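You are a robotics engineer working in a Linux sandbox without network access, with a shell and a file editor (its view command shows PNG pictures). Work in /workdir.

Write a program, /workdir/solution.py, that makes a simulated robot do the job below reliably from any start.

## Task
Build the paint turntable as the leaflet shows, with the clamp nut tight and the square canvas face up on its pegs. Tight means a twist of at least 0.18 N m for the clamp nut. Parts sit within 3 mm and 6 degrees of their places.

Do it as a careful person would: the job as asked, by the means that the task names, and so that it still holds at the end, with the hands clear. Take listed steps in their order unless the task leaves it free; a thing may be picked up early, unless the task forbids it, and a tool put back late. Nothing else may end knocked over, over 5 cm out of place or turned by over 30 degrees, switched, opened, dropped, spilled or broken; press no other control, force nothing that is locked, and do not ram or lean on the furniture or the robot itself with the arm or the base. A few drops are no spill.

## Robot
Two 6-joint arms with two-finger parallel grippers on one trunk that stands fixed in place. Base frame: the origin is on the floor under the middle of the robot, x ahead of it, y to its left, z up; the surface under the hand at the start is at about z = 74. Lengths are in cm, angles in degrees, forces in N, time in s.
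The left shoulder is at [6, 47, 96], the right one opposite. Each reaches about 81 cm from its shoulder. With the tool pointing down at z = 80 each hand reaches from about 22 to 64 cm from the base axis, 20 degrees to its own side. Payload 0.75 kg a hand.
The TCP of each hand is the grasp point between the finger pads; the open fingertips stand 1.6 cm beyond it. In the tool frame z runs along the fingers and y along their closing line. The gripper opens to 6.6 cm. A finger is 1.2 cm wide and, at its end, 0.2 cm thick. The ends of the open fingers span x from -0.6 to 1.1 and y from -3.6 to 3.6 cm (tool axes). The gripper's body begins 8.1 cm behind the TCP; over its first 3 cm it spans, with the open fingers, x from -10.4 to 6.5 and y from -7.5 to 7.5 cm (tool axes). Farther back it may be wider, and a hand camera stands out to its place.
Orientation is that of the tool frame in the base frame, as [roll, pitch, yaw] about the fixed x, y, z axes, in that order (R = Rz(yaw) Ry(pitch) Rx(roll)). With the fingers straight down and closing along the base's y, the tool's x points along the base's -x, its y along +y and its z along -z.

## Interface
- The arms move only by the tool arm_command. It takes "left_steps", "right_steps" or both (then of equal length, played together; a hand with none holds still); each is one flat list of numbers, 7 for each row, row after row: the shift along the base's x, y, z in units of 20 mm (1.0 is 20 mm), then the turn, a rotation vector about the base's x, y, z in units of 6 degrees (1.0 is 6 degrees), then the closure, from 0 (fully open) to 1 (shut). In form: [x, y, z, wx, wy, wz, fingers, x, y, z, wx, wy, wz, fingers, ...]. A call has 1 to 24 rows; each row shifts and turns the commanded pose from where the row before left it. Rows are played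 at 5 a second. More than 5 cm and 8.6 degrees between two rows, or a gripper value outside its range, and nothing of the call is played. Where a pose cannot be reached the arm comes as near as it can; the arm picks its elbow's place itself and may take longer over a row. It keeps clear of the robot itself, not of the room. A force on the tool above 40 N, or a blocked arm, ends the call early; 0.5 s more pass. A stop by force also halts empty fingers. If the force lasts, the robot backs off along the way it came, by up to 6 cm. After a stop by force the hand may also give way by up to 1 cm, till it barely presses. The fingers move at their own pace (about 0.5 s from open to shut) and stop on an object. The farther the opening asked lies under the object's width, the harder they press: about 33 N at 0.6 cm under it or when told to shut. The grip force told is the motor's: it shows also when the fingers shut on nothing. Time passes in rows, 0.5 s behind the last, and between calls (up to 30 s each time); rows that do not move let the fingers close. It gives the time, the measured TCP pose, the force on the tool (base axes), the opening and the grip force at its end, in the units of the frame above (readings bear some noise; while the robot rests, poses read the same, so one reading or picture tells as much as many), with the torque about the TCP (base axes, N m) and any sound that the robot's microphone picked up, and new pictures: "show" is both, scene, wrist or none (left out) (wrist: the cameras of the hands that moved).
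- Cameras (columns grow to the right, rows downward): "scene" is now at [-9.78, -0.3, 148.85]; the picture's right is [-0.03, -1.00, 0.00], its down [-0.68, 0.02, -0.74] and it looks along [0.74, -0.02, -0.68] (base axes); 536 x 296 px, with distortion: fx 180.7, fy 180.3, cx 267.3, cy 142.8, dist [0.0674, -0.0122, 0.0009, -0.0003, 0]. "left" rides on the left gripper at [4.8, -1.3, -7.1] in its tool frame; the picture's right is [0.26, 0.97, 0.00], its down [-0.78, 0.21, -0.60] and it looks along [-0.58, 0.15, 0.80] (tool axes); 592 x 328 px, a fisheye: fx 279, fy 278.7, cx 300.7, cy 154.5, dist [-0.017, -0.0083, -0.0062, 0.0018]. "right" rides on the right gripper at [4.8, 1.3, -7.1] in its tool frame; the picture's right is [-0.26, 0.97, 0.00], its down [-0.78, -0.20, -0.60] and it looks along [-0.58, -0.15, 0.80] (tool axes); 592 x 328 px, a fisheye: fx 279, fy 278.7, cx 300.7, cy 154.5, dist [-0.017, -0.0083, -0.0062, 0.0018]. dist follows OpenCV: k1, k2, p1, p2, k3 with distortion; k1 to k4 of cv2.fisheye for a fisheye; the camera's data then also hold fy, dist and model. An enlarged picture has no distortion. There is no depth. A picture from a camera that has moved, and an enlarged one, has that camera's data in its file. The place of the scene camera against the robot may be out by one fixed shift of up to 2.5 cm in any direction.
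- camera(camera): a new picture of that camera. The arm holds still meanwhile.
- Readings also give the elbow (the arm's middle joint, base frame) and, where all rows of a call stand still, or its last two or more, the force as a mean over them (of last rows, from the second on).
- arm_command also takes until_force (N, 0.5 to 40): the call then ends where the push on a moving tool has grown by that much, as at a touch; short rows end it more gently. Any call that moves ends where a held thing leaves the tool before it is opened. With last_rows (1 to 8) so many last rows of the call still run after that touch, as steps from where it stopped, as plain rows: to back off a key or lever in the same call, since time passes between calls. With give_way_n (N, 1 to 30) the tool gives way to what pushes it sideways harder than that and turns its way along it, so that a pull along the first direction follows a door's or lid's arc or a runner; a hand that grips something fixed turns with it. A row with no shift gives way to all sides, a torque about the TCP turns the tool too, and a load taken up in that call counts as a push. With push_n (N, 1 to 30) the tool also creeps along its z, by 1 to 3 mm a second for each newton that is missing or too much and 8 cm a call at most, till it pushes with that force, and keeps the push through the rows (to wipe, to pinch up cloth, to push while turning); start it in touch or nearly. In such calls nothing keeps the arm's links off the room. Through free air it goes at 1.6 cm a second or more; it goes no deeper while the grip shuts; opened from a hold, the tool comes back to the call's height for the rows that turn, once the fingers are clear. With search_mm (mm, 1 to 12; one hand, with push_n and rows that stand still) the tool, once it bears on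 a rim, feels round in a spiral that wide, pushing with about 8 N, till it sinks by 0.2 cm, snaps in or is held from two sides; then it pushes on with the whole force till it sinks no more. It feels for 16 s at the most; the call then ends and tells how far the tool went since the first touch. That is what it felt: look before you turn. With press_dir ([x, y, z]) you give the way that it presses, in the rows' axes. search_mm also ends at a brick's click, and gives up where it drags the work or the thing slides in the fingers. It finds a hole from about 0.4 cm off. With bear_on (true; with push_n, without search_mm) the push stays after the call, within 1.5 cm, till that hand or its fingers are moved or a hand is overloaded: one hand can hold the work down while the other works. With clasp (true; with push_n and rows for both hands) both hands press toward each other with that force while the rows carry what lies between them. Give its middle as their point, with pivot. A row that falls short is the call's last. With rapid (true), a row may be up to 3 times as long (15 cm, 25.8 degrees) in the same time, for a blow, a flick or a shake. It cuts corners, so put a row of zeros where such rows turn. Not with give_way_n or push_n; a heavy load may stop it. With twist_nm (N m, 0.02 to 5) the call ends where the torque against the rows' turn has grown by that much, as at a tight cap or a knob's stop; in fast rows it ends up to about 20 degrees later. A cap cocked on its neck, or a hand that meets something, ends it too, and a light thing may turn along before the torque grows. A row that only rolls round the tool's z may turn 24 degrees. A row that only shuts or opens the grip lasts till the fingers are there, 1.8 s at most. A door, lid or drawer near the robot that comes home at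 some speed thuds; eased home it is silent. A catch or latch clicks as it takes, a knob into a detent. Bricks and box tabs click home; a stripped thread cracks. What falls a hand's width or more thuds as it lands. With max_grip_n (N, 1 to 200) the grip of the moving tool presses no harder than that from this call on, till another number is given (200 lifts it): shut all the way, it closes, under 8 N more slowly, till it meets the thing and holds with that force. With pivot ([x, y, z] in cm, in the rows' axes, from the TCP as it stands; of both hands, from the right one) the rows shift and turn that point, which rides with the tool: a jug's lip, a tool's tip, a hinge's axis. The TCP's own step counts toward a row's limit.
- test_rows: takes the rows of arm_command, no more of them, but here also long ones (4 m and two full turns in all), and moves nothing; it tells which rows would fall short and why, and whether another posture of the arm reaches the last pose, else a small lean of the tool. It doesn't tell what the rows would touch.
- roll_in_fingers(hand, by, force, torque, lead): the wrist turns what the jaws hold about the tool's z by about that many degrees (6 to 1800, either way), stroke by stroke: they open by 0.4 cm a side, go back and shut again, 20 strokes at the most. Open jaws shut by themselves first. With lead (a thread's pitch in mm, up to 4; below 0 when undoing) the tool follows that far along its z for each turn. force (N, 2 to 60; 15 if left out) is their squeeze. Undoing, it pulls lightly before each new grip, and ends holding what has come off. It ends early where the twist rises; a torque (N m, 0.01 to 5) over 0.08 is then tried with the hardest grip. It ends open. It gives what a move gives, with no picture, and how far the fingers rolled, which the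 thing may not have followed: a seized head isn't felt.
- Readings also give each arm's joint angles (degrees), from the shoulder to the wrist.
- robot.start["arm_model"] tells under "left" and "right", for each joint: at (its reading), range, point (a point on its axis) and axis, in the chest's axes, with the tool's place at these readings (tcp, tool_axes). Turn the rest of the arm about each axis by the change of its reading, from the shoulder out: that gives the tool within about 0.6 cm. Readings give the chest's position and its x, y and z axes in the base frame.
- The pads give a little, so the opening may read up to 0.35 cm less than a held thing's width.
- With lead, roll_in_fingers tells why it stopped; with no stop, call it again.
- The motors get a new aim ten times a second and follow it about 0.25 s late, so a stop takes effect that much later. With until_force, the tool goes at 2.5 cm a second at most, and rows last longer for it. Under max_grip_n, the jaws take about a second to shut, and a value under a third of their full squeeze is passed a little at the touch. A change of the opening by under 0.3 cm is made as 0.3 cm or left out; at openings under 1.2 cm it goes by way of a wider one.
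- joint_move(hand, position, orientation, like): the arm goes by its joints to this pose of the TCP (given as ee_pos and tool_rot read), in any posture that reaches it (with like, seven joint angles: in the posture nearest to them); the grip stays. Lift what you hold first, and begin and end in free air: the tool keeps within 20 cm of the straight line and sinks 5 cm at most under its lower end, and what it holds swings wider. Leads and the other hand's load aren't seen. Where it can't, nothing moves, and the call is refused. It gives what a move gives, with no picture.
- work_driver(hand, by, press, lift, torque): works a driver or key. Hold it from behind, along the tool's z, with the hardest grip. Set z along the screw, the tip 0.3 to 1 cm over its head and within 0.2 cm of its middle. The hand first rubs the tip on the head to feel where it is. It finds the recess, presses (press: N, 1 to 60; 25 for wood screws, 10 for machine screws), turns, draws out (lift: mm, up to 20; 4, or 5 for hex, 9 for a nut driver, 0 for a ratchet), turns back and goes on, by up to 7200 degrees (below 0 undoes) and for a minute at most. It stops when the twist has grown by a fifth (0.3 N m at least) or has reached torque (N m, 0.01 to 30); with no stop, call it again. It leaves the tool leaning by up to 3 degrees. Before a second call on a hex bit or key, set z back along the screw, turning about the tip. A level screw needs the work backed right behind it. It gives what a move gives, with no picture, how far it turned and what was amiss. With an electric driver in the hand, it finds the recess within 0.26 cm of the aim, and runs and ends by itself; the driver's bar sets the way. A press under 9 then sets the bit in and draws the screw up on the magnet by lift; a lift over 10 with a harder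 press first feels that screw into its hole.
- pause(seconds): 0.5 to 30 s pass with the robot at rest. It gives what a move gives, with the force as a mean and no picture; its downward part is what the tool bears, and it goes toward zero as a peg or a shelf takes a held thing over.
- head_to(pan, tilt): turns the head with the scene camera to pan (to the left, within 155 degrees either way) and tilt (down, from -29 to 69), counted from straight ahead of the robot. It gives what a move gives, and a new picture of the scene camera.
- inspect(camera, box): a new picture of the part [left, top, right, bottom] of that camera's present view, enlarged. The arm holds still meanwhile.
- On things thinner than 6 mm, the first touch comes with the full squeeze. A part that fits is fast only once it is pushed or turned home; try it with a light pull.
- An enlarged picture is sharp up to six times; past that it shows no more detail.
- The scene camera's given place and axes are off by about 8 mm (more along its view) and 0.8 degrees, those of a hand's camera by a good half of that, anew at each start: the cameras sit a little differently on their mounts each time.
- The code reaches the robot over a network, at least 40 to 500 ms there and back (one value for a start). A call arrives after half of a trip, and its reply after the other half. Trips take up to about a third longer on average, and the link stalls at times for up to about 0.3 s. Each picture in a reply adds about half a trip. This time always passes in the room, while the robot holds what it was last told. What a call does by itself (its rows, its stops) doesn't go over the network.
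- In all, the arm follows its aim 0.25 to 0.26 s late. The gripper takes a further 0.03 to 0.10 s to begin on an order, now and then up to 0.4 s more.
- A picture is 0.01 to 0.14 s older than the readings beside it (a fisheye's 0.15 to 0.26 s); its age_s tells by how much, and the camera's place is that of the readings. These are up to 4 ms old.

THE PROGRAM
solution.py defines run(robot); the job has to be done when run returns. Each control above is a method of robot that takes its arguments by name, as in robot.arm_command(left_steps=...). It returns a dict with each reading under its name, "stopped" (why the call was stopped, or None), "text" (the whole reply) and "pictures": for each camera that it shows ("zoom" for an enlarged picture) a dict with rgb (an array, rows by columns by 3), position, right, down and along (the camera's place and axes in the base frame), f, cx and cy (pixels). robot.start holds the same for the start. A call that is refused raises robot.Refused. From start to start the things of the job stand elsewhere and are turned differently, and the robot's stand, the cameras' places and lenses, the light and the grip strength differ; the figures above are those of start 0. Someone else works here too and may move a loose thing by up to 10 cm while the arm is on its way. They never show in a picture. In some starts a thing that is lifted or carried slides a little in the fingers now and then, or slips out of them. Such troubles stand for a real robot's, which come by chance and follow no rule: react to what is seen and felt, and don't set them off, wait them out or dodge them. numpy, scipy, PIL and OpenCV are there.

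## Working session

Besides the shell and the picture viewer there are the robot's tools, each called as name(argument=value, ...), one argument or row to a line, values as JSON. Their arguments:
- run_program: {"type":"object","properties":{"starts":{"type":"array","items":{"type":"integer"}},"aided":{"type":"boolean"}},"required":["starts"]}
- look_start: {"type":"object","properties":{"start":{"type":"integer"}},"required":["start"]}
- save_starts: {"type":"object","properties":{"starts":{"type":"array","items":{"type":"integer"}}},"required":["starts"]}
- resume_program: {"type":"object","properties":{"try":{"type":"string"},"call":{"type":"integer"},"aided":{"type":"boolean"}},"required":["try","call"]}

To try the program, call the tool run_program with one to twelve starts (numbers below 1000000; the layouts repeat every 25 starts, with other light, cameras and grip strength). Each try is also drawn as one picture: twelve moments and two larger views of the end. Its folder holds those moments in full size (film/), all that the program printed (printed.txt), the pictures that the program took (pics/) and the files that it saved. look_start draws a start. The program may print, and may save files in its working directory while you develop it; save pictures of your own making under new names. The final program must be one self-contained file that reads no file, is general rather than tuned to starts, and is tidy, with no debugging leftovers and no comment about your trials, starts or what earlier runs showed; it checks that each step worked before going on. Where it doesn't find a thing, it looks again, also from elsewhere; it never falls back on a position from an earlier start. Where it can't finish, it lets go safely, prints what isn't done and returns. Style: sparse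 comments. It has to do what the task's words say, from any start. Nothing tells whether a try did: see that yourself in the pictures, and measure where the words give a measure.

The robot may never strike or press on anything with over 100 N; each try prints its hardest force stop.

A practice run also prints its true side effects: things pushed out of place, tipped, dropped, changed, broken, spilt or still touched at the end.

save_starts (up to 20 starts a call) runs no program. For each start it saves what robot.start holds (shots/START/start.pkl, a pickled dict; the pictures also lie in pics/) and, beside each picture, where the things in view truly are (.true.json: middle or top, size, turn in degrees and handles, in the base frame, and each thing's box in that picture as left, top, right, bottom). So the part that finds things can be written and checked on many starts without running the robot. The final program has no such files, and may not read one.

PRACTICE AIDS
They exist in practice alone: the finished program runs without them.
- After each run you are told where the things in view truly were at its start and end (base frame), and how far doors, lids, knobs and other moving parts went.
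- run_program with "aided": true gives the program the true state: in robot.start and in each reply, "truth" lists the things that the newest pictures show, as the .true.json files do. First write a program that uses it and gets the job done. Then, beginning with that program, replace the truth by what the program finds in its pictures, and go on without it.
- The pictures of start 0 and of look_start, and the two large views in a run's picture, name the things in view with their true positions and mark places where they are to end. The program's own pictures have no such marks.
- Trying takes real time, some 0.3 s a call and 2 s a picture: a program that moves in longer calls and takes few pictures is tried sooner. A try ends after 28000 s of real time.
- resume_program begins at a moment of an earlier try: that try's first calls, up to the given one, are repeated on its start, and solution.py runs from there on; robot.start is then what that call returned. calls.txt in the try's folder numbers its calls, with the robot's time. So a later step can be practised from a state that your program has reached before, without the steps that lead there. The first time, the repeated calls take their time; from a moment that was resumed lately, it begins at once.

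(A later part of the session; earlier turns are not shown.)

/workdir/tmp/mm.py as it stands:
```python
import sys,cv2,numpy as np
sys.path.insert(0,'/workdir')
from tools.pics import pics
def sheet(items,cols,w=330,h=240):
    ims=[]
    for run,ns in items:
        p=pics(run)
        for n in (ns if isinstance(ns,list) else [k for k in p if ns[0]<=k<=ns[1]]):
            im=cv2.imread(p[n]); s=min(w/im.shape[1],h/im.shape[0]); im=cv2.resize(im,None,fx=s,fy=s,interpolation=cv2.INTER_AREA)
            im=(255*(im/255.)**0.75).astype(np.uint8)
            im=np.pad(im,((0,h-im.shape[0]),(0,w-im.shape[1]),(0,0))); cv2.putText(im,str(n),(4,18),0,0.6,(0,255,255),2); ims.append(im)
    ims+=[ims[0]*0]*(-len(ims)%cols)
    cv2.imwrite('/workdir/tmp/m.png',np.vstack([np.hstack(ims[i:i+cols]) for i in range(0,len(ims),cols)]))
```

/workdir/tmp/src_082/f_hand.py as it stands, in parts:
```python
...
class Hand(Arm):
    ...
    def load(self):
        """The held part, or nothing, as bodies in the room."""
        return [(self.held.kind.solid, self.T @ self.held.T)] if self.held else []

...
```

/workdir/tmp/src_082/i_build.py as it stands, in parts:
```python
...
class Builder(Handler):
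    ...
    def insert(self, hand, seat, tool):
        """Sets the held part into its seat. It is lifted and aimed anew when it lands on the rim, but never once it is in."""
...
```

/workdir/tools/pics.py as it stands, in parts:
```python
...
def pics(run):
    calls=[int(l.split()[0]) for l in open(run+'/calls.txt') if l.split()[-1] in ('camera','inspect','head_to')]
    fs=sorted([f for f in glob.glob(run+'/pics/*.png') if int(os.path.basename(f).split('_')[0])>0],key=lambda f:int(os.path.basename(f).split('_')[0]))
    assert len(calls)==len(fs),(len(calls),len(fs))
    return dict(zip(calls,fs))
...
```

View /workdir/tmp/m.png

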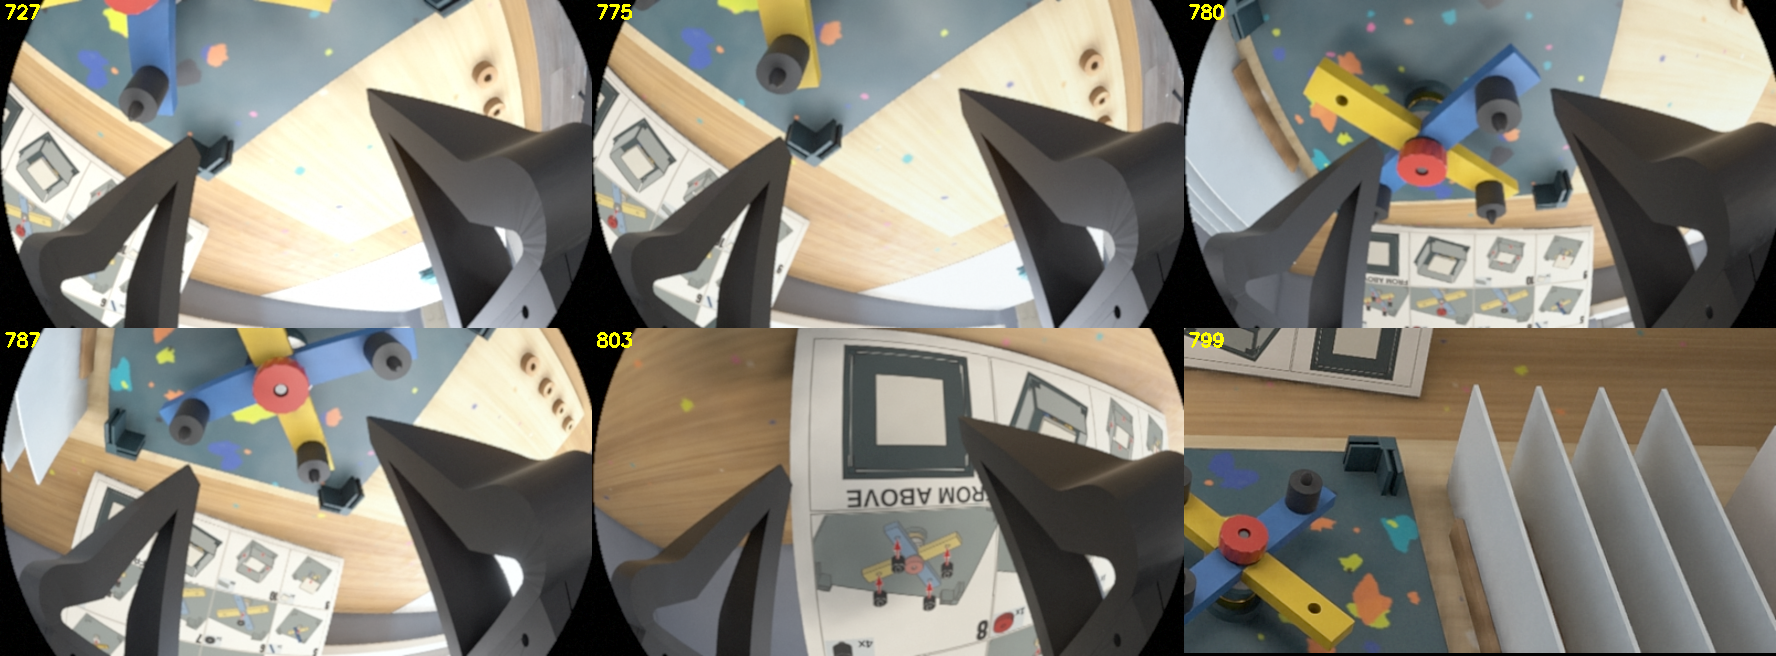

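```bash
cd /workdir && python -c "
import sys; sys.path.insert(0,'tmp')
from mm import *
p=pics('runs/082_start228')
sheet([('runs/082_start228',[k for k in p if 562<k<745 and 'zoom' in p[k]]+[k for k in p if 785<k<806 and 'zoom' in p[k]])],9,196,196)"; python - <<'EOF'
import sys,json; sys.path.insert(0,'/workdir')
from tools.pics import pics
import numpy as np
p=pics('/workdir/runs/082_start228')
for k in p:
    if 562<k<735 and 'zoom' in p[k]:
        j=json.load(open(p[k][:-4]+'.json')); print(k,np.round(j['position'],1),np.round(j['along'],2),end=' | ')
EOF
```

```text
564 [42.  48.7 90.6] [-0.1  -0.06 -0.99] | 567 [39.5 39.  89.9] [ 0.01  0.58 -0.82] | 569 [39.8 39.6 85.5] [-0.    0.58 -0.81] | 577 [39.7 39.4 87.6] [ 0.01  0.58 -0.82] | 579 [44.2 25.6 87.3] [ 0.08  0.57 -0.82] | 585 [47.5 34.8 91.9] [-0.11 -0.05 -0.99] | 588 [43.8 25.5 90.8] [ 0.07  0.57 -0.82] | 590 [43.9 25.8 86.4] [ 0.06  0.57 -0.82] | 595 [44.  25.8 88.4] [ 0.06  0.57 -0.82] | 597 [44.5 25.5 87.3] [ 0.07  0.57 -0.82] | 603 [47.8 34.7 91.8] [-0.12 -0.05 -0.99] | 606 [44.  25.1 90.9] [ 0.08  0.57 -0.82] | 608 [44.4 25.6 86.4] [ 0.07  0.57 -0.82] | 615 [44.3 25.7 88.5] [ 0.07  0.57 -0.82] | 617 [44.3 25.5 87.3] [ 0.07  0.57 -0.82] | 624 [47.7 34.6 91.9] [-0.11 -0.06 -0.99] | 627 [44.3 25.2 90.8] [ 0.08  0.57 -0.82] | 629 [44.3 25.5 86.5] [ 0.08  0.57 -0.82] | 635 [44.6 25.5 88.6] [ 0.08  0.57 -0.82] | 637 [44.4 25.3 87.3] [ 0.08  0.57 -0.82] | 644 [47.7 34.6 91.8] [-0.1  -0.06 -0.99] | 647 [45.4 24.6 90.9] [ 0.09  0.56 -0.82] | 649 [45.5 25.  86.4] [ 0.08  0.57 -0.82] | 659 [45.9 24.9 88.5] [ 0.09  0.57 -0.82] | 661 [44.4 25.4 87.4] [ 0.08  0.57 -0.82] | 668 [47.6 34.8 92. ] [-0.09 -0.06 -0.99] | 672 [44.3 33.  90.5] [-0.06 -0.62 -0.78] | 674 [44.3 32.6 86.2] [-0.06 -0.62 -0.78] | 681 [44.2 32.6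 88.1] [-0.06 -0.62 -0.78] | 683 [42.4 21.5 87. ] [ 0.47 -0.39 -0.79] | 691 [46.3 20.2 92.2] [-0.31  0.15 -0.94] | 693 [46.7 20.4 87.4] [-0.31  0.12 -0.94] | 699 [47.  19.7 89.7] [-0.31  0.12 -0.94] | 704 [26.8 -2.1 83.1] [ 0.87 -0.39  0.31] | 708 [27.  -2.6 81.6] [ 0.87 -0.38  0.31] | 719 [26.8 -2.8 80.8] [ 0.86 -0.36  0.36] | 724 [27.3 -3.8 82.9] [ 0.89 -0.4   0.22] | 731 [27.9 -4.2 82.5] [ 0.9  -0.4   0.16] | 
```

View /workdir/tmp/m.png

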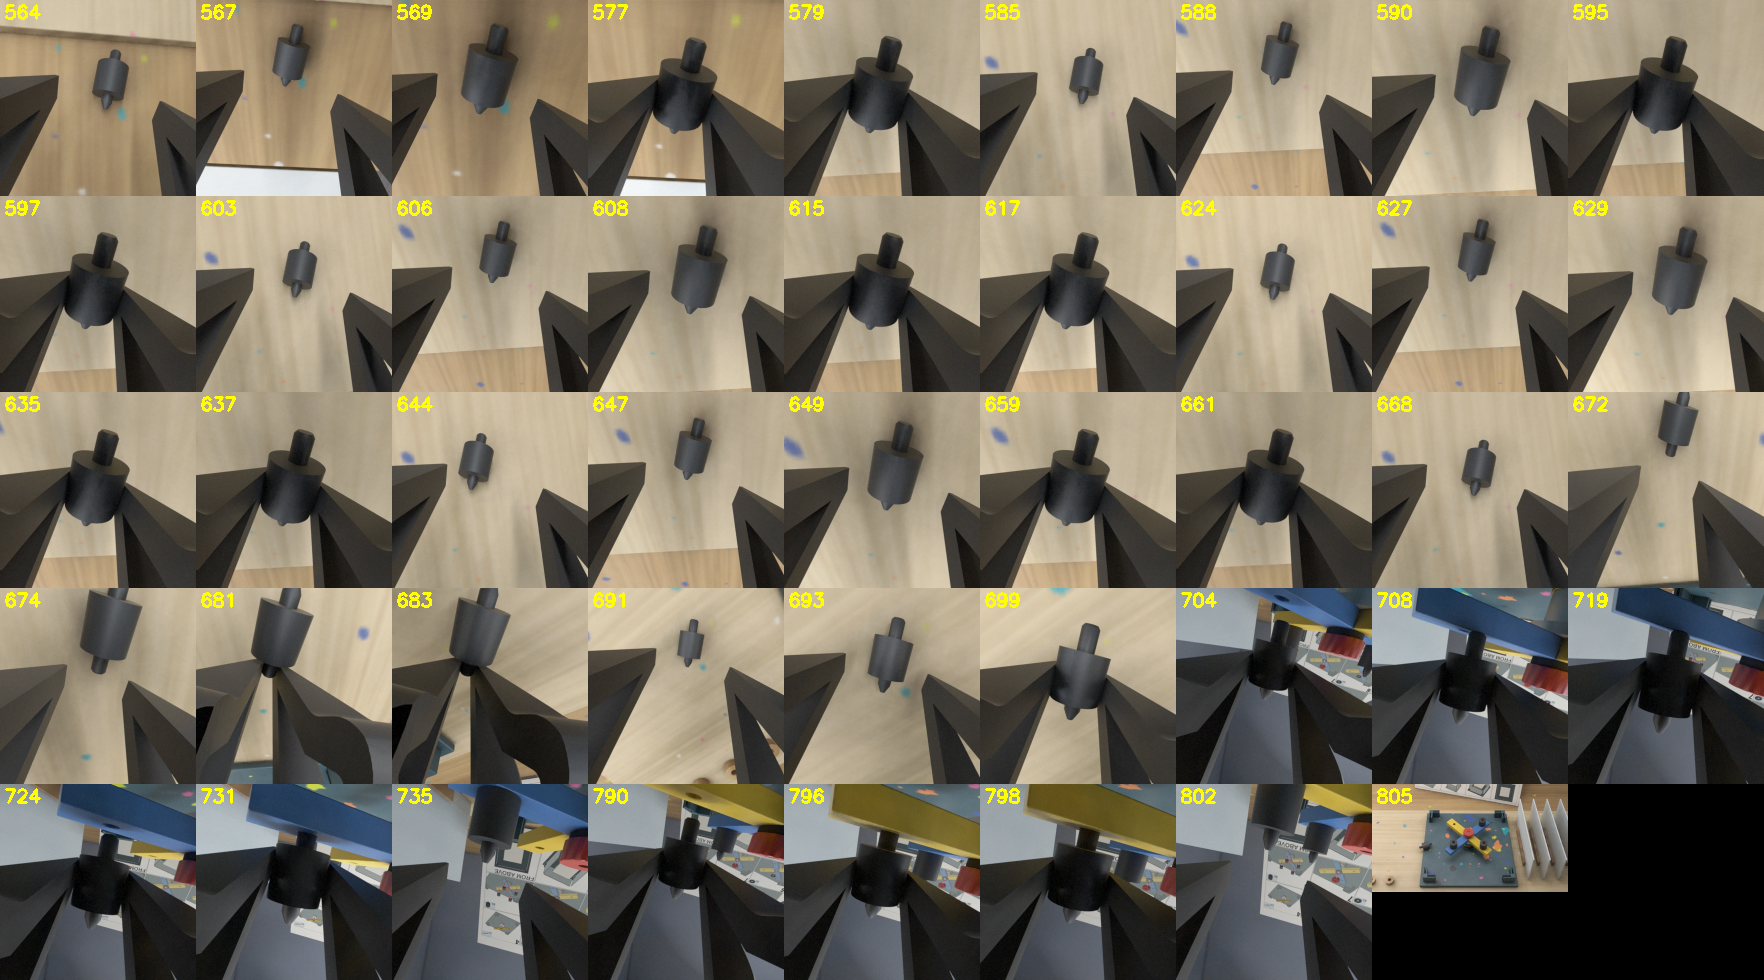

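```bash
cd /workdir && python -c "
import sys; sys.path.insert(0,'tmp')
from mm import *
p=pics('runs/082_start228'); print([k for k in p if 800<k<900])
sheet([('runs/082_start228',[703,718,723,730,734,745,789,795,797,801,805,808])],3,592,328)"; sed -n '730,746p;797,806p' runs/082_start228/calls.txt | awk '{printf "%s %s %s | ", $1,$2,$4}'
```

```text
[801, 802, 805, 808, 810, 812, 813, 814, 815, 816, 818, 819, 821, 827, 831, 832, 835, 836, 841, 848, 850, 852, 853, 854, 855, 856, 858, 859, 861, 867, 871, 872, 875, 876, 881, 882, 885, 886, 889, 891, 893, 899]
730 1542.4 camera | 731 1542.9 inspect | 732 1546.0 arm_command | 733 1548.1 arm_command | 734 1548.5 camera | 735 1549.0 inspect | 736 1557.8 arm_command | 737 1559.5 arm_command | 738 1563.8 arm_command | 739 1569.5 arm_command | 740 1571.1 arm_command | 741 1573.8 arm_command | 742 1575.7 arm_command | 743 1576.1 camera | 744 1582.3 arm_command | 745 1582.7 inspect | 746 1585.0 pause | 797 1685.7 camera | 798 1686.2 inspect | 799 1688.8 arm_command | 800 1691.0 arm_command | 801 1691.4 camera | 802 1692.0 inspect | 803 1698.6 arm_command | 804 1700.5 arm_command | 805 1700.9 inspect | 806 1702.9 pause | 
```

View /workdir/tmp/m.png

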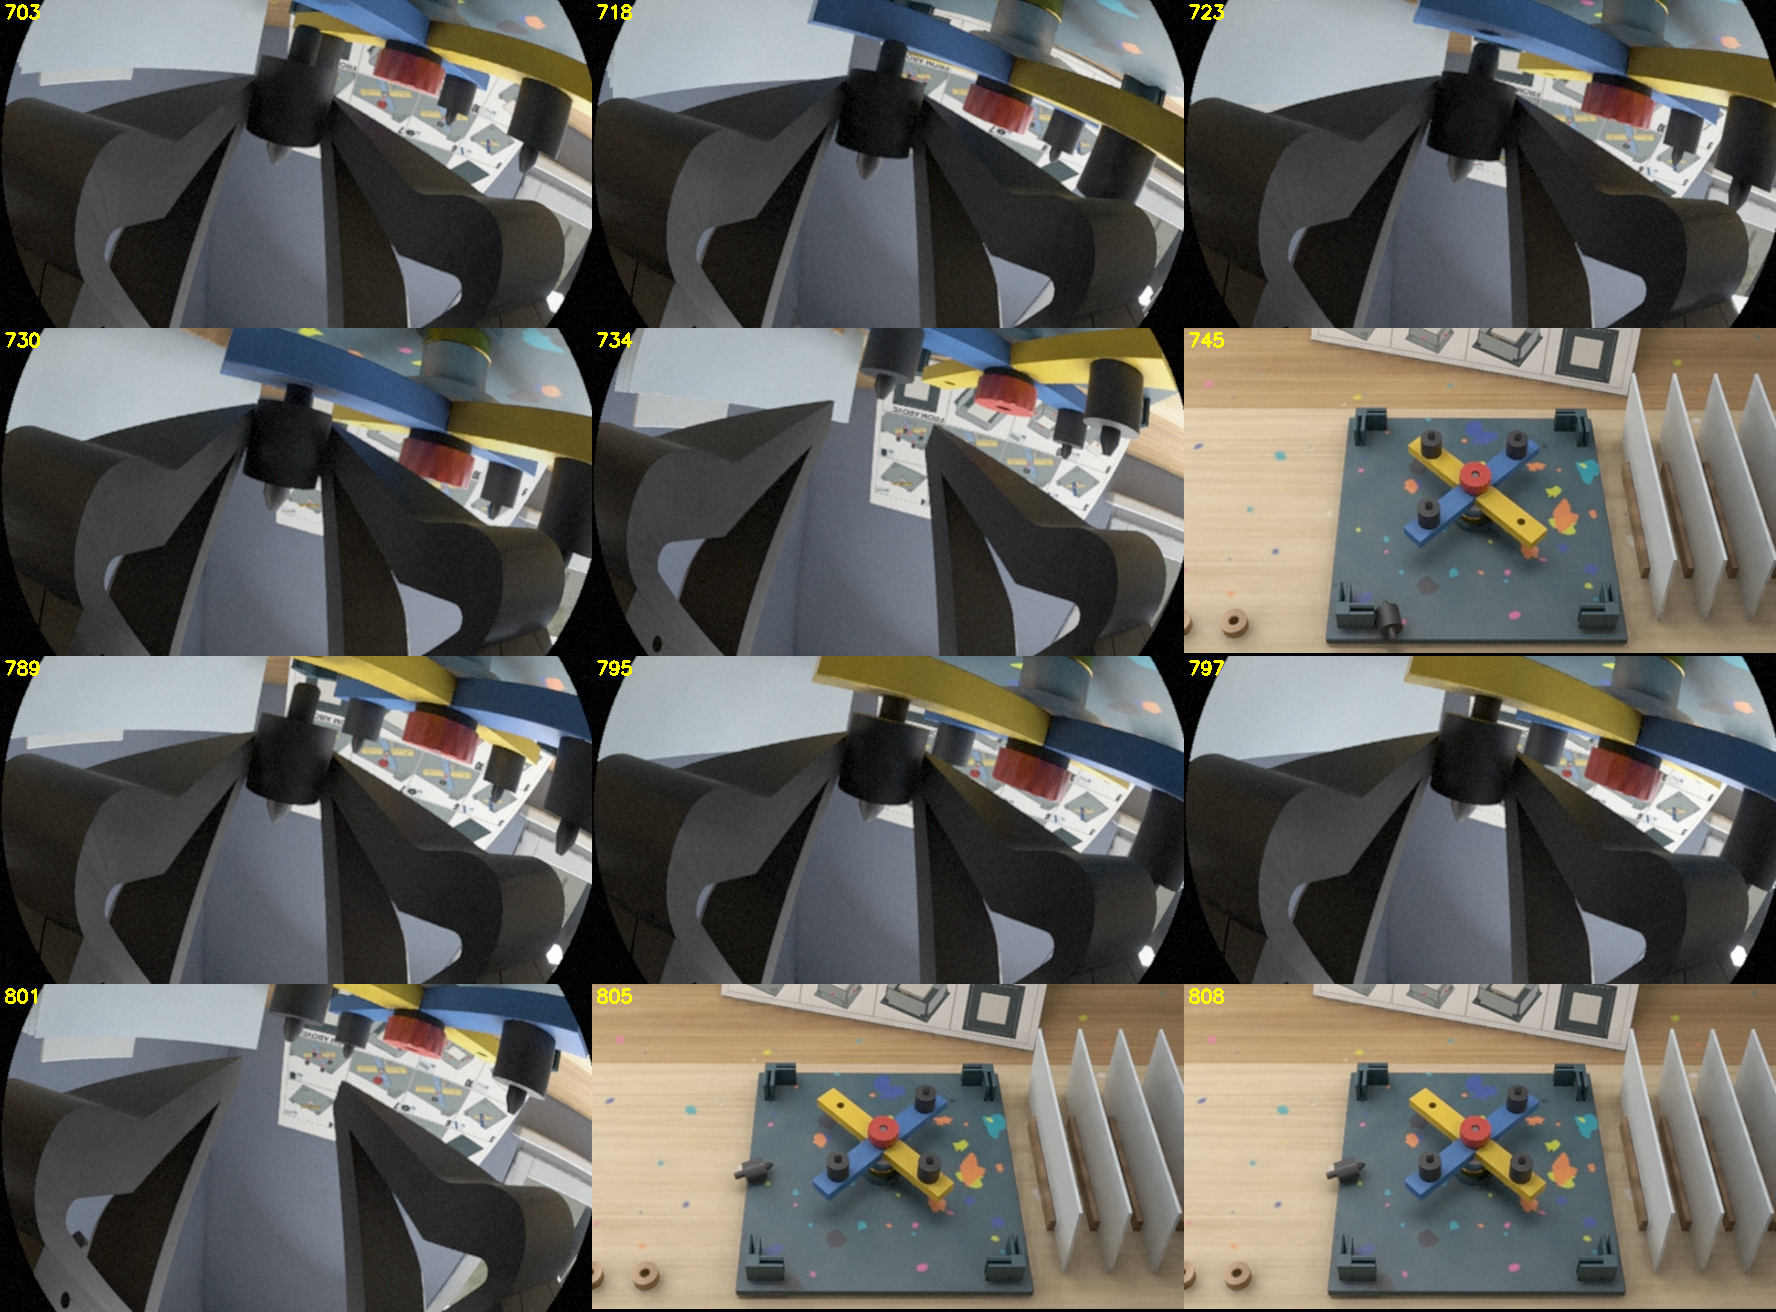

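```bash
cd /workdir && wc -l src/*.py && cat src/h_handle.py
```

```text
   112 src/a_geom.py
   169 src/b_solid.py
   202 src/c_models.py
   170 src/d_vision.py
   176 src/d_wfind.py
   213 src/e_arm.py
   107 src/f_hand.py
   211 src/g_bench.py
   405 src/h_handle.py
   361 src/i_build.py
   138 src/j_nut.py
   175 src/k_panels.py
   197 src/l_job.py
  2636 total
# ---------------------------------------------------------------- taking and setting down

SOFT_GRIP, LIGHT_GRIP = 9, 2


def retreat(tool, kind=None):
    """The way by which a hand comes and goes, so that its camera keeps the part in view."""
    return -tool[:3, 2] if kind is CANVAS else unit(EZ - 2 * tool[:3, 2])


class Handler(Bench):
    """Finds loose parts, takes them and sets them down."""

    def blinds(self):
        """What may hide a loose part from a camera."""
        return Group([(PLATFORM_MODEL, pose()), (LEAFLET_MODEL, self.leaflet)]
                     + self.fixed_bodies()[1:] + self.rotor_bodies()
                     + [(thing.kind.solid, thing.T) for thing in self.things if thing.kind not in LOOSE])

    def wanted(self, kind):
        return kind.count - sum(thing.kind is kind for thing in self.on_base + self.on_rotor)

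    def found(self, kind):
        """The known parts of a kind that are still to be built in; a stray one comes before all others."""
        things = [thing for thing in self.things if thing.kind is kind]
        return [thing for thing in things if thing.stray] or things

    def loose_in(self, view, centre, halves, kinds):
        plan = Plan(view, centre, halves, self.ground, self.blinds())
        return [thing for kind in kinds if self.wanted(kind) for thing in plan.find(kind, 6 + kind.count)
                if not any(kind is ghost.kind and np.linalg.norm(thing.middle - ghost.middle) < 2 for ghost in self.ghosts)]

    def survey(self, rows=(12, 42)):
        """Finds the loose parts from the head."""
        self.park()
        found = []
        for x, y in itertools.product((-10, 12), rows):
            centre, halves = apply(self.ground.board, [x, y, 0]), np.array([14, 19])
            view = self.overview(centre + Block(np.r_[-halves, -1], np.r_[halves, 3]).corners)
            found += self.loose_in(view, centre, halves, LOOSE)
        self.things = [thing for thing in self.things if thing.kind not in LOOSE] + sort_out(found, self.wanted, view)

    def hover(self, hand, point, distance=7.0):
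        """Brings a hand to where its camera looks down at a point."""
        for lean in range(10, 70, 8):
            T = pose(point, tool_axes(heading(point - hand.shoulder), lean * DEG))
            T = shifted(T, retreat(T) * distance)
            if hand.strain(hand.joints(T)) < 0.6 and self.room(hand, [hand.joints(T)], hand.shape(OPENING), self.bodies())[0][0] > 1:
                break
        self.park(self.other(hand))
        hand.closure = 0.0
        self.travel(hand, T)

    def hunt(self, kind):
        """Looks all over the table for a missing part, first from the head and then from the hands."""
        self.survey((-48, -18, 12, 42))
        for x, y in ((-14, 44), (-14, 24), (6, 44), (6, 24), (-10, 4), (8, 4), (-12, -16), (8, -16)):
            if self.found(kind):
                return
            hand, centre = self.left if y > 0 else self.right, apply(self.ground.board, [x, y, 0])
            try:
                self.hover(hand, centre, 19)
            except Trouble:
                continue
            view = hand.look()
            self.things += sort_out([thing for thing in self.loose_in(view, centre, np.array([14, 14]), [kind])
                                     if thing.score > 0.3 and not mistaken(thing, self.things, view)], self.wanted, view)

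    def fit_on_rotor(self, views, kind, poses, shifts):
        """The best fit of a part that lies on the turntable, starting from any of the poses and shifts."""
        screen, focus = Group(self.rotor_bodies()), views[0].f[0]
        starts = search(views[0], kind.solid, poses, shifts, int(focus / 200) + 1, 4, screen)
        return max((Fit(views, kind.solid, T, [0.3, 0.3, 0.1, 0.15, 0.15, 0.15], (int(focus / 100) + 4, 4), screen=screen) for T in starts),
                   key=lambda f: f.score)

    def fallen_in(self, view, kind):
        """A part that has missed the stud, and leans on it or lies beside it on the arms."""
        deck, found = apply(self.base @ self.rotor, EZ * (FLANGE + ARM_HEIGHT)), []
        plan = Plan(view, deck, np.full(2, 16), self.ground, Group([]))
        for tilt in np.array([0, 20, 35, 50, 62, 74]) * DEG:
            poses = [pose(deck + EZ * kind.radius * np.sin(tilt) + 0.6 * flat(a), swing(EZ, np.cos(tilt) * EZ + np.sin(tilt) * flat(a)))
                     for a in np.arange(0, 360, 12 if tilt else 360) * DEG]
            fit = self.fit_on_rotor([view], kind, poses, lattice(0.12, *[0.9 if tilt else 4.5] * 2, 0))
            found.append(Thing(kind, fit.T, fit.score * plan.filling(kind, fit.T) * min(2 * fit.seen, 1), True))
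        print('fallen', [(round(t.score, 2), t.middle, round(angle_between(t.T[:3, 2], EZ) / DEG)) for t in found])  #dev
        return max(found, key=lambda thing: thing.score)

    def leaning_panel(self, views, kind):
        """The wall or canvas about the rack that best explains the edges which the known panels leave over."""
        rack, screen = self.ground.board @ pose([0, -29, 0]), Group(self.lying() + self.fixed_bodies())
        for view, (solid, T) in itertools.product(views, self.lying() + [(BOARD_MODEL, self.ground.board)]):
            T = Fit([view], solid, T, [0.3] * 3 + [0.02] * 3, (8, 4), screen=screen).T
            for uv in Trace(view, solid, T, 1, screen).uv:
                cv2.circle(view.blind, np.rint(uv).astype(int), 3, 1, -1)
        upright = pose([0, -CANVAS_HEIGHT / 2, CANVAS_HALF], RACKED_CANVAS[:3, :3]) if kind is CANVAS else pose()
        poses = [rack @ pose(EZ * z, turn(EX * tilt * DEG)) @ upright for z in (0, 1.5) for tilt in range(-72, 73, 4)]
        shifts = (lattice(0.25, 2.7, 15, 0) * [3, 1, 1]) @ rack[:3, :3].T
        found = []
        for start in [T for view in views for T in search(view, kind.solid, poses, shifts, 3, 10)]:
            T = Fit(views, kind.solid, start, [1, 1, 0.6, 0.1, 0.1, 0.1], (12, 8, 5), screen=screen).T
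            fits = [Fit([view], kind.solid, T, [0.2] * 3 + [0.005] * 3, (6, 4), screen=screen) for view in views]
            found.append(Thing(kind, T, np.mean([(fit.score - 0.3) * fit.seen for fit in fits])))
        return max(found, key=lambda thing: thing.score)

    def hunt_panel(self, kind):
        """Looks for a wall or the canvas that has slipped: back in a free slot of the rack, or else leaning there."""
        board = self.ground.board
        for slot in RACKED_WALLS[::-1] if kind is WALL else [RACKED_CANVAS]:
            thing = Thing(kind, board @ slot)
            if all(abs((thing.middle - other.middle) @ board[:3, 1]) > 2 for other in self.things if other.kind not in LOOSE):
                self.hover(self.right, thing.middle + [-5, 0, 5], 12)
                if self.spot_racked(self.right.look(), thing, 8) and thing.score > 0.5:
                    self.things.append(thing)
                    return
        views = []
        for y in (-36, -22):
            self.hover(self.right, apply(board, [-6, y, 8]), 17)
            views.append(self.right.look())
        self.park()
        views.append(self.overview(apply(board, Block((-20, -50, 0), (20, -12, 15)).corners)))
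        for k, view in enumerate(views): keep(view, f'{self.robot.n}_lean{k}')  #dev
        thing = self.leaning_panel(views, kind)
        print('leaning', thing.middle, thing.score, show(offset(thing.T, pose())))  #dev
        self.things += [thing] * bool(thing.score > 0.13)

    def spot(self, view, thing, scope):
        """Looks for a part within `scope` of where it was, and notes where it is."""
        kind = thing.kind
        self.last_view = view  #dev
        if thing.stray:
            if kind in THREADED:
                fit = self.fit_on_rotor([view], kind, [thing.T], lattice(0.1, 0.5, 0.5, 0.25))
                thing.T = fit.T if fit.score > 0.35 else thing.T
            return True
        if kind not in LOOSE:
            return self.spot_racked(view, thing, scope)
        halves = np.full(2, scope + kind.radius + 2.5)
        plan = Plan(view, thing.middle, halves, self.ground, self.blinds(), 0.08 if scope < 4 and not kind.long else 0.12)
        rest = [known for known in self.things if known is not thing]
        found = [other for other in plan.find(kind, 4 if scope < 4 else 9) + [plan.track(thing, 0.8)]
                 if np.linalg.norm(other.middle - thing.middle) < max(scope, 4.5 * kind.long) and other.score > 0.25
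                 and not mistaken(other, rest, view) and all(np.linalg.norm(other.middle - known.middle) > 1.5 for known in rest)]
        if found:
            best = max(found, key=lambda other: other.score - 0.03 * np.linalg.norm(other.middle - thing.middle))
            thing.T, thing.score = kind.nearest(best.T, thing.T), best.score
        return bool(found)

    def spot_racked(self, view, thing, scope):
        screen = Group([(other.kind.solid, other.T) for other in self.things if other is not thing and other.kind not in LOOSE])
        shifts = lattice(0.2, scope, 0.5, 0.3) @ self.ground.board[:3, :3].T
        starts = [thing.T] + search(view, thing.kind.solid, [thing.T], shifts, 2, 3, screen)
        foot = pose([*thing.middle[:2], BOARD], self.ground.board[:3, :3])
        sigma = play(foot, thing.T, [1, 0.25, 0.2, 0.04, 0.01, 0.015])
        fit = max((Fit([view], thing.kind.solid, T, sigma, (6, 3), thing.T, screen) for T in starts), key=lambda f: f.score)
        if fit.score > 0.35:
            thing.T, thing.score = fit.T, fit.score
        return fit.score > 0.35

    def ways(self, hand, kind, T, opening, grasps=None, without=None, by=0.0, steady=False):
        """For each grasp the cost and the tool pose of the best way to apply it to a part at T, the turntable turned `by`.

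        A `steady` hand would rather stay turned as it is.
        """
        grasps = grasps or kind.grasps
        tools = [T @ S @ G for G in grasps for S in kind.turns]
        cost = np.array([1.5 * (1 + tool[2, 2]) if tool[2, 2] < 0.1 else np.inf for tool in tools])
        for i in np.flatnonzero(np.isfinite(cost)):
            q = hand.joints(tools[i])
            cost[i] += 3 * hand.strain(q) + 0.1 * abs(q[5]) if hand.strain(q) <= self.most_strain else np.inf
            cost[i] += steady * np.linalg.norm(offset(tools[i], hand.T)[3:])
            cost[i] += sum(2 for B in self.blunders if np.linalg.norm(offset(tools[i], B) / np.repeat([3, 25 * DEG], 3)) < 1)
        shape, standing = hand.shape(min(span(kind, grasps[0]) + opening, OPENING)), self.standing()
        floors = [body for body in standing if body[0] in (TABLE_MODEL, BOARD_MODEL, PLATE_MODEL)]
        built = [body for body in standing if body[0] not in (TABLE_MODEL, BOARD_MODEL, PLATE_MODEL)]
        built += self.rotor_bodies(by)
        for up, back in ((0, 0), (0, 2.5), (4.5, 0), (0, 2.8 if kind is CANVAS else 6), (2.2, 0)):
            rows = cost.reshape(-1, len(kind.turns))
            rows[rows > rows.min(1, keepdims=True) + (2.5 if up or back else 1e3)] = np.inf
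            some = np.flatnonzero(np.isfinite(cost))
            if not len(some):
                break
            postures = [hand.joints(shifted(tools[i], up * EZ + back * retreat(tools[i], kind))) for i in some]
            low, spare, free = self.room(hand, postures, shape, floors * (not up), built + [(kind.solid, T)] * (not up), self.lying(without))
            cost[some] += 6 * ramp(low, 0.04, -0.12) + 0.5 * ramp(spare, 0.7, 0) + 2.5 * ramp(free, 1.1, 0.1) ** 2
            strained = np.array([hand.strain(q) for q in postures]) > self.most_strain
            cost[some[(np.minimum(spare, low) < -0.12) | (free < 0.1) | strained]] = np.inf
        rows = cost.reshape(-1, len(kind.turns))
        return rows.min(1), [tools[i * len(kind.turns) + k] for i, k in enumerate(rows.argmin(1))]

    def pick(self, hand, thing, G):
        """Takes a part with grasp G. Returns False if the part turns out not to be where it was thought to be."""
        kind, hand.span = thing.kind, span(thing.kind, G)
        for distance, scope in ((7.0, 3.0), (2.5, 1.2), (2.5, 1.2)):
            options = [(*self.ways(hand, kind, thing.T, opening, [G], thing, steady=scope < 2), opening) for opening in (1.2, 2.0)]
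            cost, (tool,), opening = min(options, key=lambda option: option[0][0] - 0.3 * option[2])
            if np.isinf(cost[0]):
                return False
            hand.closure = 1 - min(hand.span + opening, OPENING) / OPENING
            self.travel(hand, shifted(tool, retreat(tool, kind) * distance))
            before, wide = thing.T, hand.look() if scope > 2 or kind.long else None
            near = wide if kind.long else hand.look(thing.middle + lattice(1, 1, 1, 0) * (scope + kind.radius + 1))
            if not (self.spot(near, thing, scope) or self.spot(wide or hand.look(), thing, 13)):
                self.things.remove(thing)
                self.ghosts += [thing] * (not kind.long)
                raise Trouble(f"the {kind.name} is not where it was")
            shift, tilt = np.linalg.norm(thing.T[:3, 3] - before[:3, 3]), angle_between(thing.T[:3, 2], before[:3, 2])
            if shift > 3 or tilt > 0.41 + 0.3 * (scope < 2):
                return False
            if scope < 2 and shift < scope and tilt < 0.28:
                break
            for other in self.things:
                if scope > 2 and other is not thing and other.kind in LOOSE and np.linalg.norm(other.middle - thing.middle) < 12:
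                    self.spot(wide, other, 1.5)
        else:
            return False
        tool = thing.T @ inv(before) @ tool
        hand.go(shifted(tool, 0.1 * EZ), step=1.2)
        hand.settle(tool, 0.15, weight=(1, 1, 1.5, 1, 1, 1), tries=5)
        if hand.T[2, 3] < tool[2, 3] + 0.45:
            hand.fingers(0, SOFT_GRIP)
        if hand.closure < 1 or not hand.gripping():
            self.blunders.append(tool)
            self.things = [other for other in self.things if other is not thing or kind in LOOSE]
            hand.fingers(hand.span + opening)
            hand.go(shifted(hand.T, retreat(tool, kind) * 6), step=1.5)
            raise Trouble(f"the fingers missed the {kind.name}")
        hand.fingers(0)
        self.things.remove(thing)
        hand.held = Thing(kind, inv(G))
        self.lift(hand, 4.5)
        self.check_load(hand, [self.load_view(hand)], askew=30 * DEG * hand.crooked())
        return True

    def lift(self, hand, by):
        hand.follow([self.raised(hand, hand.T, hand.T[2, 3] + z) for z in np.arange(1.5, by + 0.1, 1.5)])

    def let_go(self, hand, opening=0.9):
        kind, hand.held = hand.held.kind, None
        hand.fingers(kind.width + opening)
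        hand.go(shifted(hand.T, retreat(hand.T, kind) * (2.8 if kind is CANVAS else 4.5)), step=1.5, free=False)

    def put_down(self, hand, goal, tool):
        """Sets the held part down on the ground."""
        kind = hand.held.kind
        self.travel(hand, shifted(self.aimed(hand, goal, tool), (3 if kind in LOOSE else 4.5) * EZ))
        self.check_load(hand, [self.load_view(hand)], askew=7 * DEG * hand.crooked())
        tool = self.aimed(hand, goal)
        hand.go(shifted(tool, 0.25 * EZ), step=1.2)
        hand.settle(shifted(tool, 0.03 * EZ), 0.1, weight=(0.3, 0.3, 1, 1.5, 1.5, 0.5), tries=4, free=False)
        T = hand.T @ hand.held.T
        if kind in LOOSE:
            R = swing(T[:3, 2], max((R[:, 2] for R in kind.rests), key=lambda axis: axis @ T[:3, 2])) @ T[:3, :3]
            T = self.ground.dropped(kind, pose(apply(T, kind.middle) - R @ kind.middle, R))
        self.things.append(Thing(kind, T))
        self.let_go(hand, 0.9 + hand.crooked())

    def load_view(self, hand):
        return hand.look(None if hand.held.kind.long else apply(hand.T @ hand.held.T, hand.held.kind.solid.bounds.corners * 1.3))

    def check_load(self, hand, views, screen=(), aside=0.04, askew=0.0):
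        """Measures how the held part sits in the fingers; it may be off their middle by `aside` and their faces by `askew`."""
        kind, T, views = hand.held.kind, hand.T @ hand.held.T, [view.whole for view in views]
        if not hand.gripping():
            hand.held = None
            raise Trouble(f"the {kind.name} slipped out of the fingers")
        screen = Group(hand.finger_bodies() + list(screen))
        body = Squashed(kind.solid, min((hand.gap + 0.18) / kind.width, 1)) if kind is WASHER else kind.solid
        pad = hand.T @ pose([0.2, 0, 1.1])
        slide, pivot = (1.3, 57 * DEG) if kind in ARMS else (0.7, 17 * DEG)
        starts = [pad @ pose(R=turn(way)) @ inv(pad) @ T for way in lattice(8 * DEG, askew, 17 * DEG if askew else pivot, askew)]
        shifts = lattice(0.2 if askew else 0.1, slide, aside, slide) @ pad[:3, :3].T
        starts = [T] + search(views[0], body, starts, shifts, int(views[0].f[0] / 150) + 1, 6 if kind in ARMS else 3, screen)
        sigma = play(pad, T, [0.4, aside, 0.4, 0.025 + askew, 0.2, 0.025 + askew])
        fit = max((Fit(views, body, S, sigma, (int(views[0].f[0] / 70) + 4, 4), T, screen) for S in starts),
                  key=lambda f: f.evidence if kind in ARMS else f.score)
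        hand.held = Thing(kind, inv(hand.T) @ fit.T, fit.score)
        self.last_view = views[-1]  #dev
        return fit.score

    def check_base(self, hand, views):
        """Measures the base's pose as this hand finds it."""
        body = Group(self.fixed_parts())
        screen = Group(hand.load() + self.rotor_bodies())
        starts = [self.base] + search(views[0], body, [self.anchor], lattice(0.15, 0.3, 0.3, 0.3), 3, 2, screen)
        sigma = [0.3, 0.3, 0.3, 0.012, 0.012, 0.012]
        fit = max((Fit(views[:1], body, T, sigma, (8, 4), self.anchor, screen) for T in starts), key=lambda f: f.score)
        if fit.score < 0.25:
            raise Trouble("the base is not where it was")
        if fit.score > 0.4:
            self.ground.base = Fit(views, body, fit.T, sigma, (8, 4), self.anchor, screen).T if len(views) > 1 else fit.T
        return fit.score

    def base_view(self, margin=0.0):
        view = self.overview(apply(self.anchor, Block((-15 - margin, -15 - margin, 0), (15 + margin, 15 + margin, 14)).corners))
        view.screen = Group([body for hand in self.hands for body in hand.bodies(hand.T, hand.gap) + [hand.forearm()]])
        return view

    def align_head(self):
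        """Makes the head's close pictures agree with the hands on the base's place."""
        self.anchor = self.base
        fit = Fit([self.base_view()], Group(self.fixed_parts()), self.anchor, [0.5, 0.5, 0.5, 0.003, 0.003, 0.01], (6, 3, 3),
                  screen=Group(self.rotor_bodies()))
        if fit.score > 0.5:
            self.head = self.anchor @ inv(fit.T) @ self.head

    def witness(self):
        """A close picture from the head, by which the base is found anew."""
        body = Group(self.fixed_parts())
        for scope, step, turns in ((0.6, 0.15, [0]), (12, 0.4, range(-30, 31, 3))):
            view = self.base_view(scope)
            screen = Group(self.left.load() + self.right.load() + self.rotor_bodies() + self.lying())
            starts = search(view, body, [self.anchor @ spin(a * DEG) for a in turns], lattice(step, scope, scope, 0), 2, 3, screen)
            fit = max((Fit([view], body, T, [0.5, 0.5, 0.01, 0.0005, 0.0005, 0.02], (5, 3), screen=screen) for T in starts),
                      key=lambda f: f.score)
            print('witness %.2f' % fit.score, fit.count, show(offset(fit.T, self.anchor)))  #dev
            if fit.score > 0.5:
                self.ground.base = self.anchor = level(fit.T, BOARD)
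                return view
        raise Trouble("the base is not to be seen")

    def witnesses(self):
        """Close pictures from the head and from the left hand, both placed by the base that they show."""
        place, right = apply(self.anchor, [-9, 33, 24]), self.right
        if np.linalg.norm(self.left.T[:3, 3] - place) > 3:
            self.left.closure = 0.0
            self.travel(self.left, pose(place, tool_axes(heading(self.anchor[:3, 3] - place), 15 * DEG)))
        views = [self.witness()]
        view = self.left.look(apply(self.anchor, Block((-14, -14, 0), (14, 14, 13)).corners))
        view.whole, view.screen = view, Group(right.bodies(right.T, right.gap) + [right.forearm()])
        screen = Group(right.load() + self.rotor_bodies() + self.fixed_bodies()[len(BASE.members):] + self.lying())
        starts = search(view, BASE, [self.anchor], lattice(0.2, 0.8, 0.8, 0.8), 2, 3, screen)
        fit = max((Fit([view], BASE, T, [0.4] * 3 + [0.008] * 3, (6, 3, 3), self.anchor, screen) for T in starts), key=lambda f: f.score)
        print('left sees %.2f' % fit.score, fit.count, show(offset(fit.T, self.anchor)))  #dev
        view.T = self.anchor @ inv(fit.T) @ view.T
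        return views + [view] * bool(fit.score > 0.4)

    def check_rotor(self, hand, views, scope):
        """Measures the turntable's pose, which may have turned by `scope`; a bare hub shows its turn only by its square."""
        body, T = Group(self.turning_parts()), self.base @ pose(EZ * HUB_SEAT) @ spin(heading(self.rotor[:3, 0]))
        screen = Group(hand.load() + [(HAND_MODEL, self.other(hand).T)])
        if len(self.on_rotor) == 1 and len(Trace(views[0], SQUARE_MODEL, T, 1, screen).uv) < 80:
            scope = 0.0
        turned = [T @ spin(a) for a in lattice(3 * DEG, scope)[:, 0]]
        starts = [T] + search(views[0], body, turned, lattice(0.1, 0.11, 0.11, 0.11), int(views[0].f[0] / 200) + 1, 3, screen)
        sigma = play(T, T, [0.06, 0.06, 0.04, 0.008, 0.008, 0.5 if scope else 1e-4])
        reaches = (int(views[-1].f[0] / 100) + 4, 4)
        fit = max((Fit(views, body, S, sigma, reaches, T, screen) for S in starts), key=lambda f: f.score)
        if fit.score > 0.3:
            self.rotor = inv(self.base) @ fit.T
        self.last_view = views[-1]  #dev
        return fit.score

    def aimed(self, hand, goal, tool=None):
        """The tool pose near `tool` that brings the held part to goal."""
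        return hand.held.kind.nearest(goal, (hand.T if tool is None else tool) @ hand.held.T) @ inv(hand.held.T)

    def lower(self, hand, tool, entry):
        """Eases the held part down to a tool pose, which it may first touch `entry` above it.

        The shoulder alone makes the step into touch, since the other joints would jerk the part aside.
        """
        point, kind = hand.held.T[:3, 3], hand.held.kind
        arc = jacobian(hand.shoulder, hand.joints(tool), point)[:3, 1]

        def at(height):
            return shifted(tool, EZ * min(height, entry) + arc / arc[2] * max(height - entry, 0))

        stuck, waited, lowest = 0, 0, np.inf
        while True:
            height = -hand.error(tool, point, 1)[2]
            miss = np.linalg.norm(hand.error(at(height), point, (1, 1, 0, 0, 0, kind.lever[2] - 3)))
            if entry + 0.05 < height < entry + 0.5 and miss > (0.09 if kind.long else 0.06) and waited < 8:
                waited += 1
                hand.inch(at(max(height, entry + 0.2)), point, (1, 1, 0.3) + kind.lever)
                continue
            stuck, lowest = (0, height) if height < lowest - 0.08 else (stuck + 1, lowest)
            if height < 0.1 or stuck >= 3 + 3 * (height > entry + 0.15):
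                return
            touching, free = stuck and height < entry + 0.12, height > entry + 0.4
            step = 0.3 + 0.05 * stuck * (not touching or not kind.long)
            if kind is PEG and height < entry + 0.5:
                hand.follow([hand.read - np.eye(6)[1] * (min(height, 0.3) + 0.05 * stuck) / arc[2]], free)
            elif entry - 0.1 < height < entry + 0.5 and not touching:
                hand.follow([hand.read - np.eye(6)[1] * step / arc[2]], free)
            else:
                hand.inch(at(max(height - step, -0.15)), point, (1, 1, 1) + kind.lever, free, True)

    def press(self, hand, R, tip, goal, most):
        """Bears straight down with a point of the tool till it sinks no more. Returns its height over the point `goal`."""
        force, aside, stuck, lowest = 0.0, np.zeros(3), 0, np.inf
        while stuck < 2:
            height = apply(hand.T, tip)[2] - goal[2]
            if height < -0.5:
                break
            target = goal + EZ * max(height - 0.35, -0.4)
            hand.lean_on(pose(target + aside - R @ tip, R), -EZ * force, tip)
            short = target - apply(hand.T, tip)
            stuck, lowest = (stuck + (force >= most), lowest) if height > lowest - 0.1 else (0, height)
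            force, aside = np.clip(force - 11 * short[2], 0, most), np.clip(aside + 0.6 * short * [1, 1, 0], -0.6, 0.6)
        height = apply(hand.T, tip)[2] - goal[2]
        hand.lean_on(hand.T, -EZ * force / 3, tip)
        return height
```

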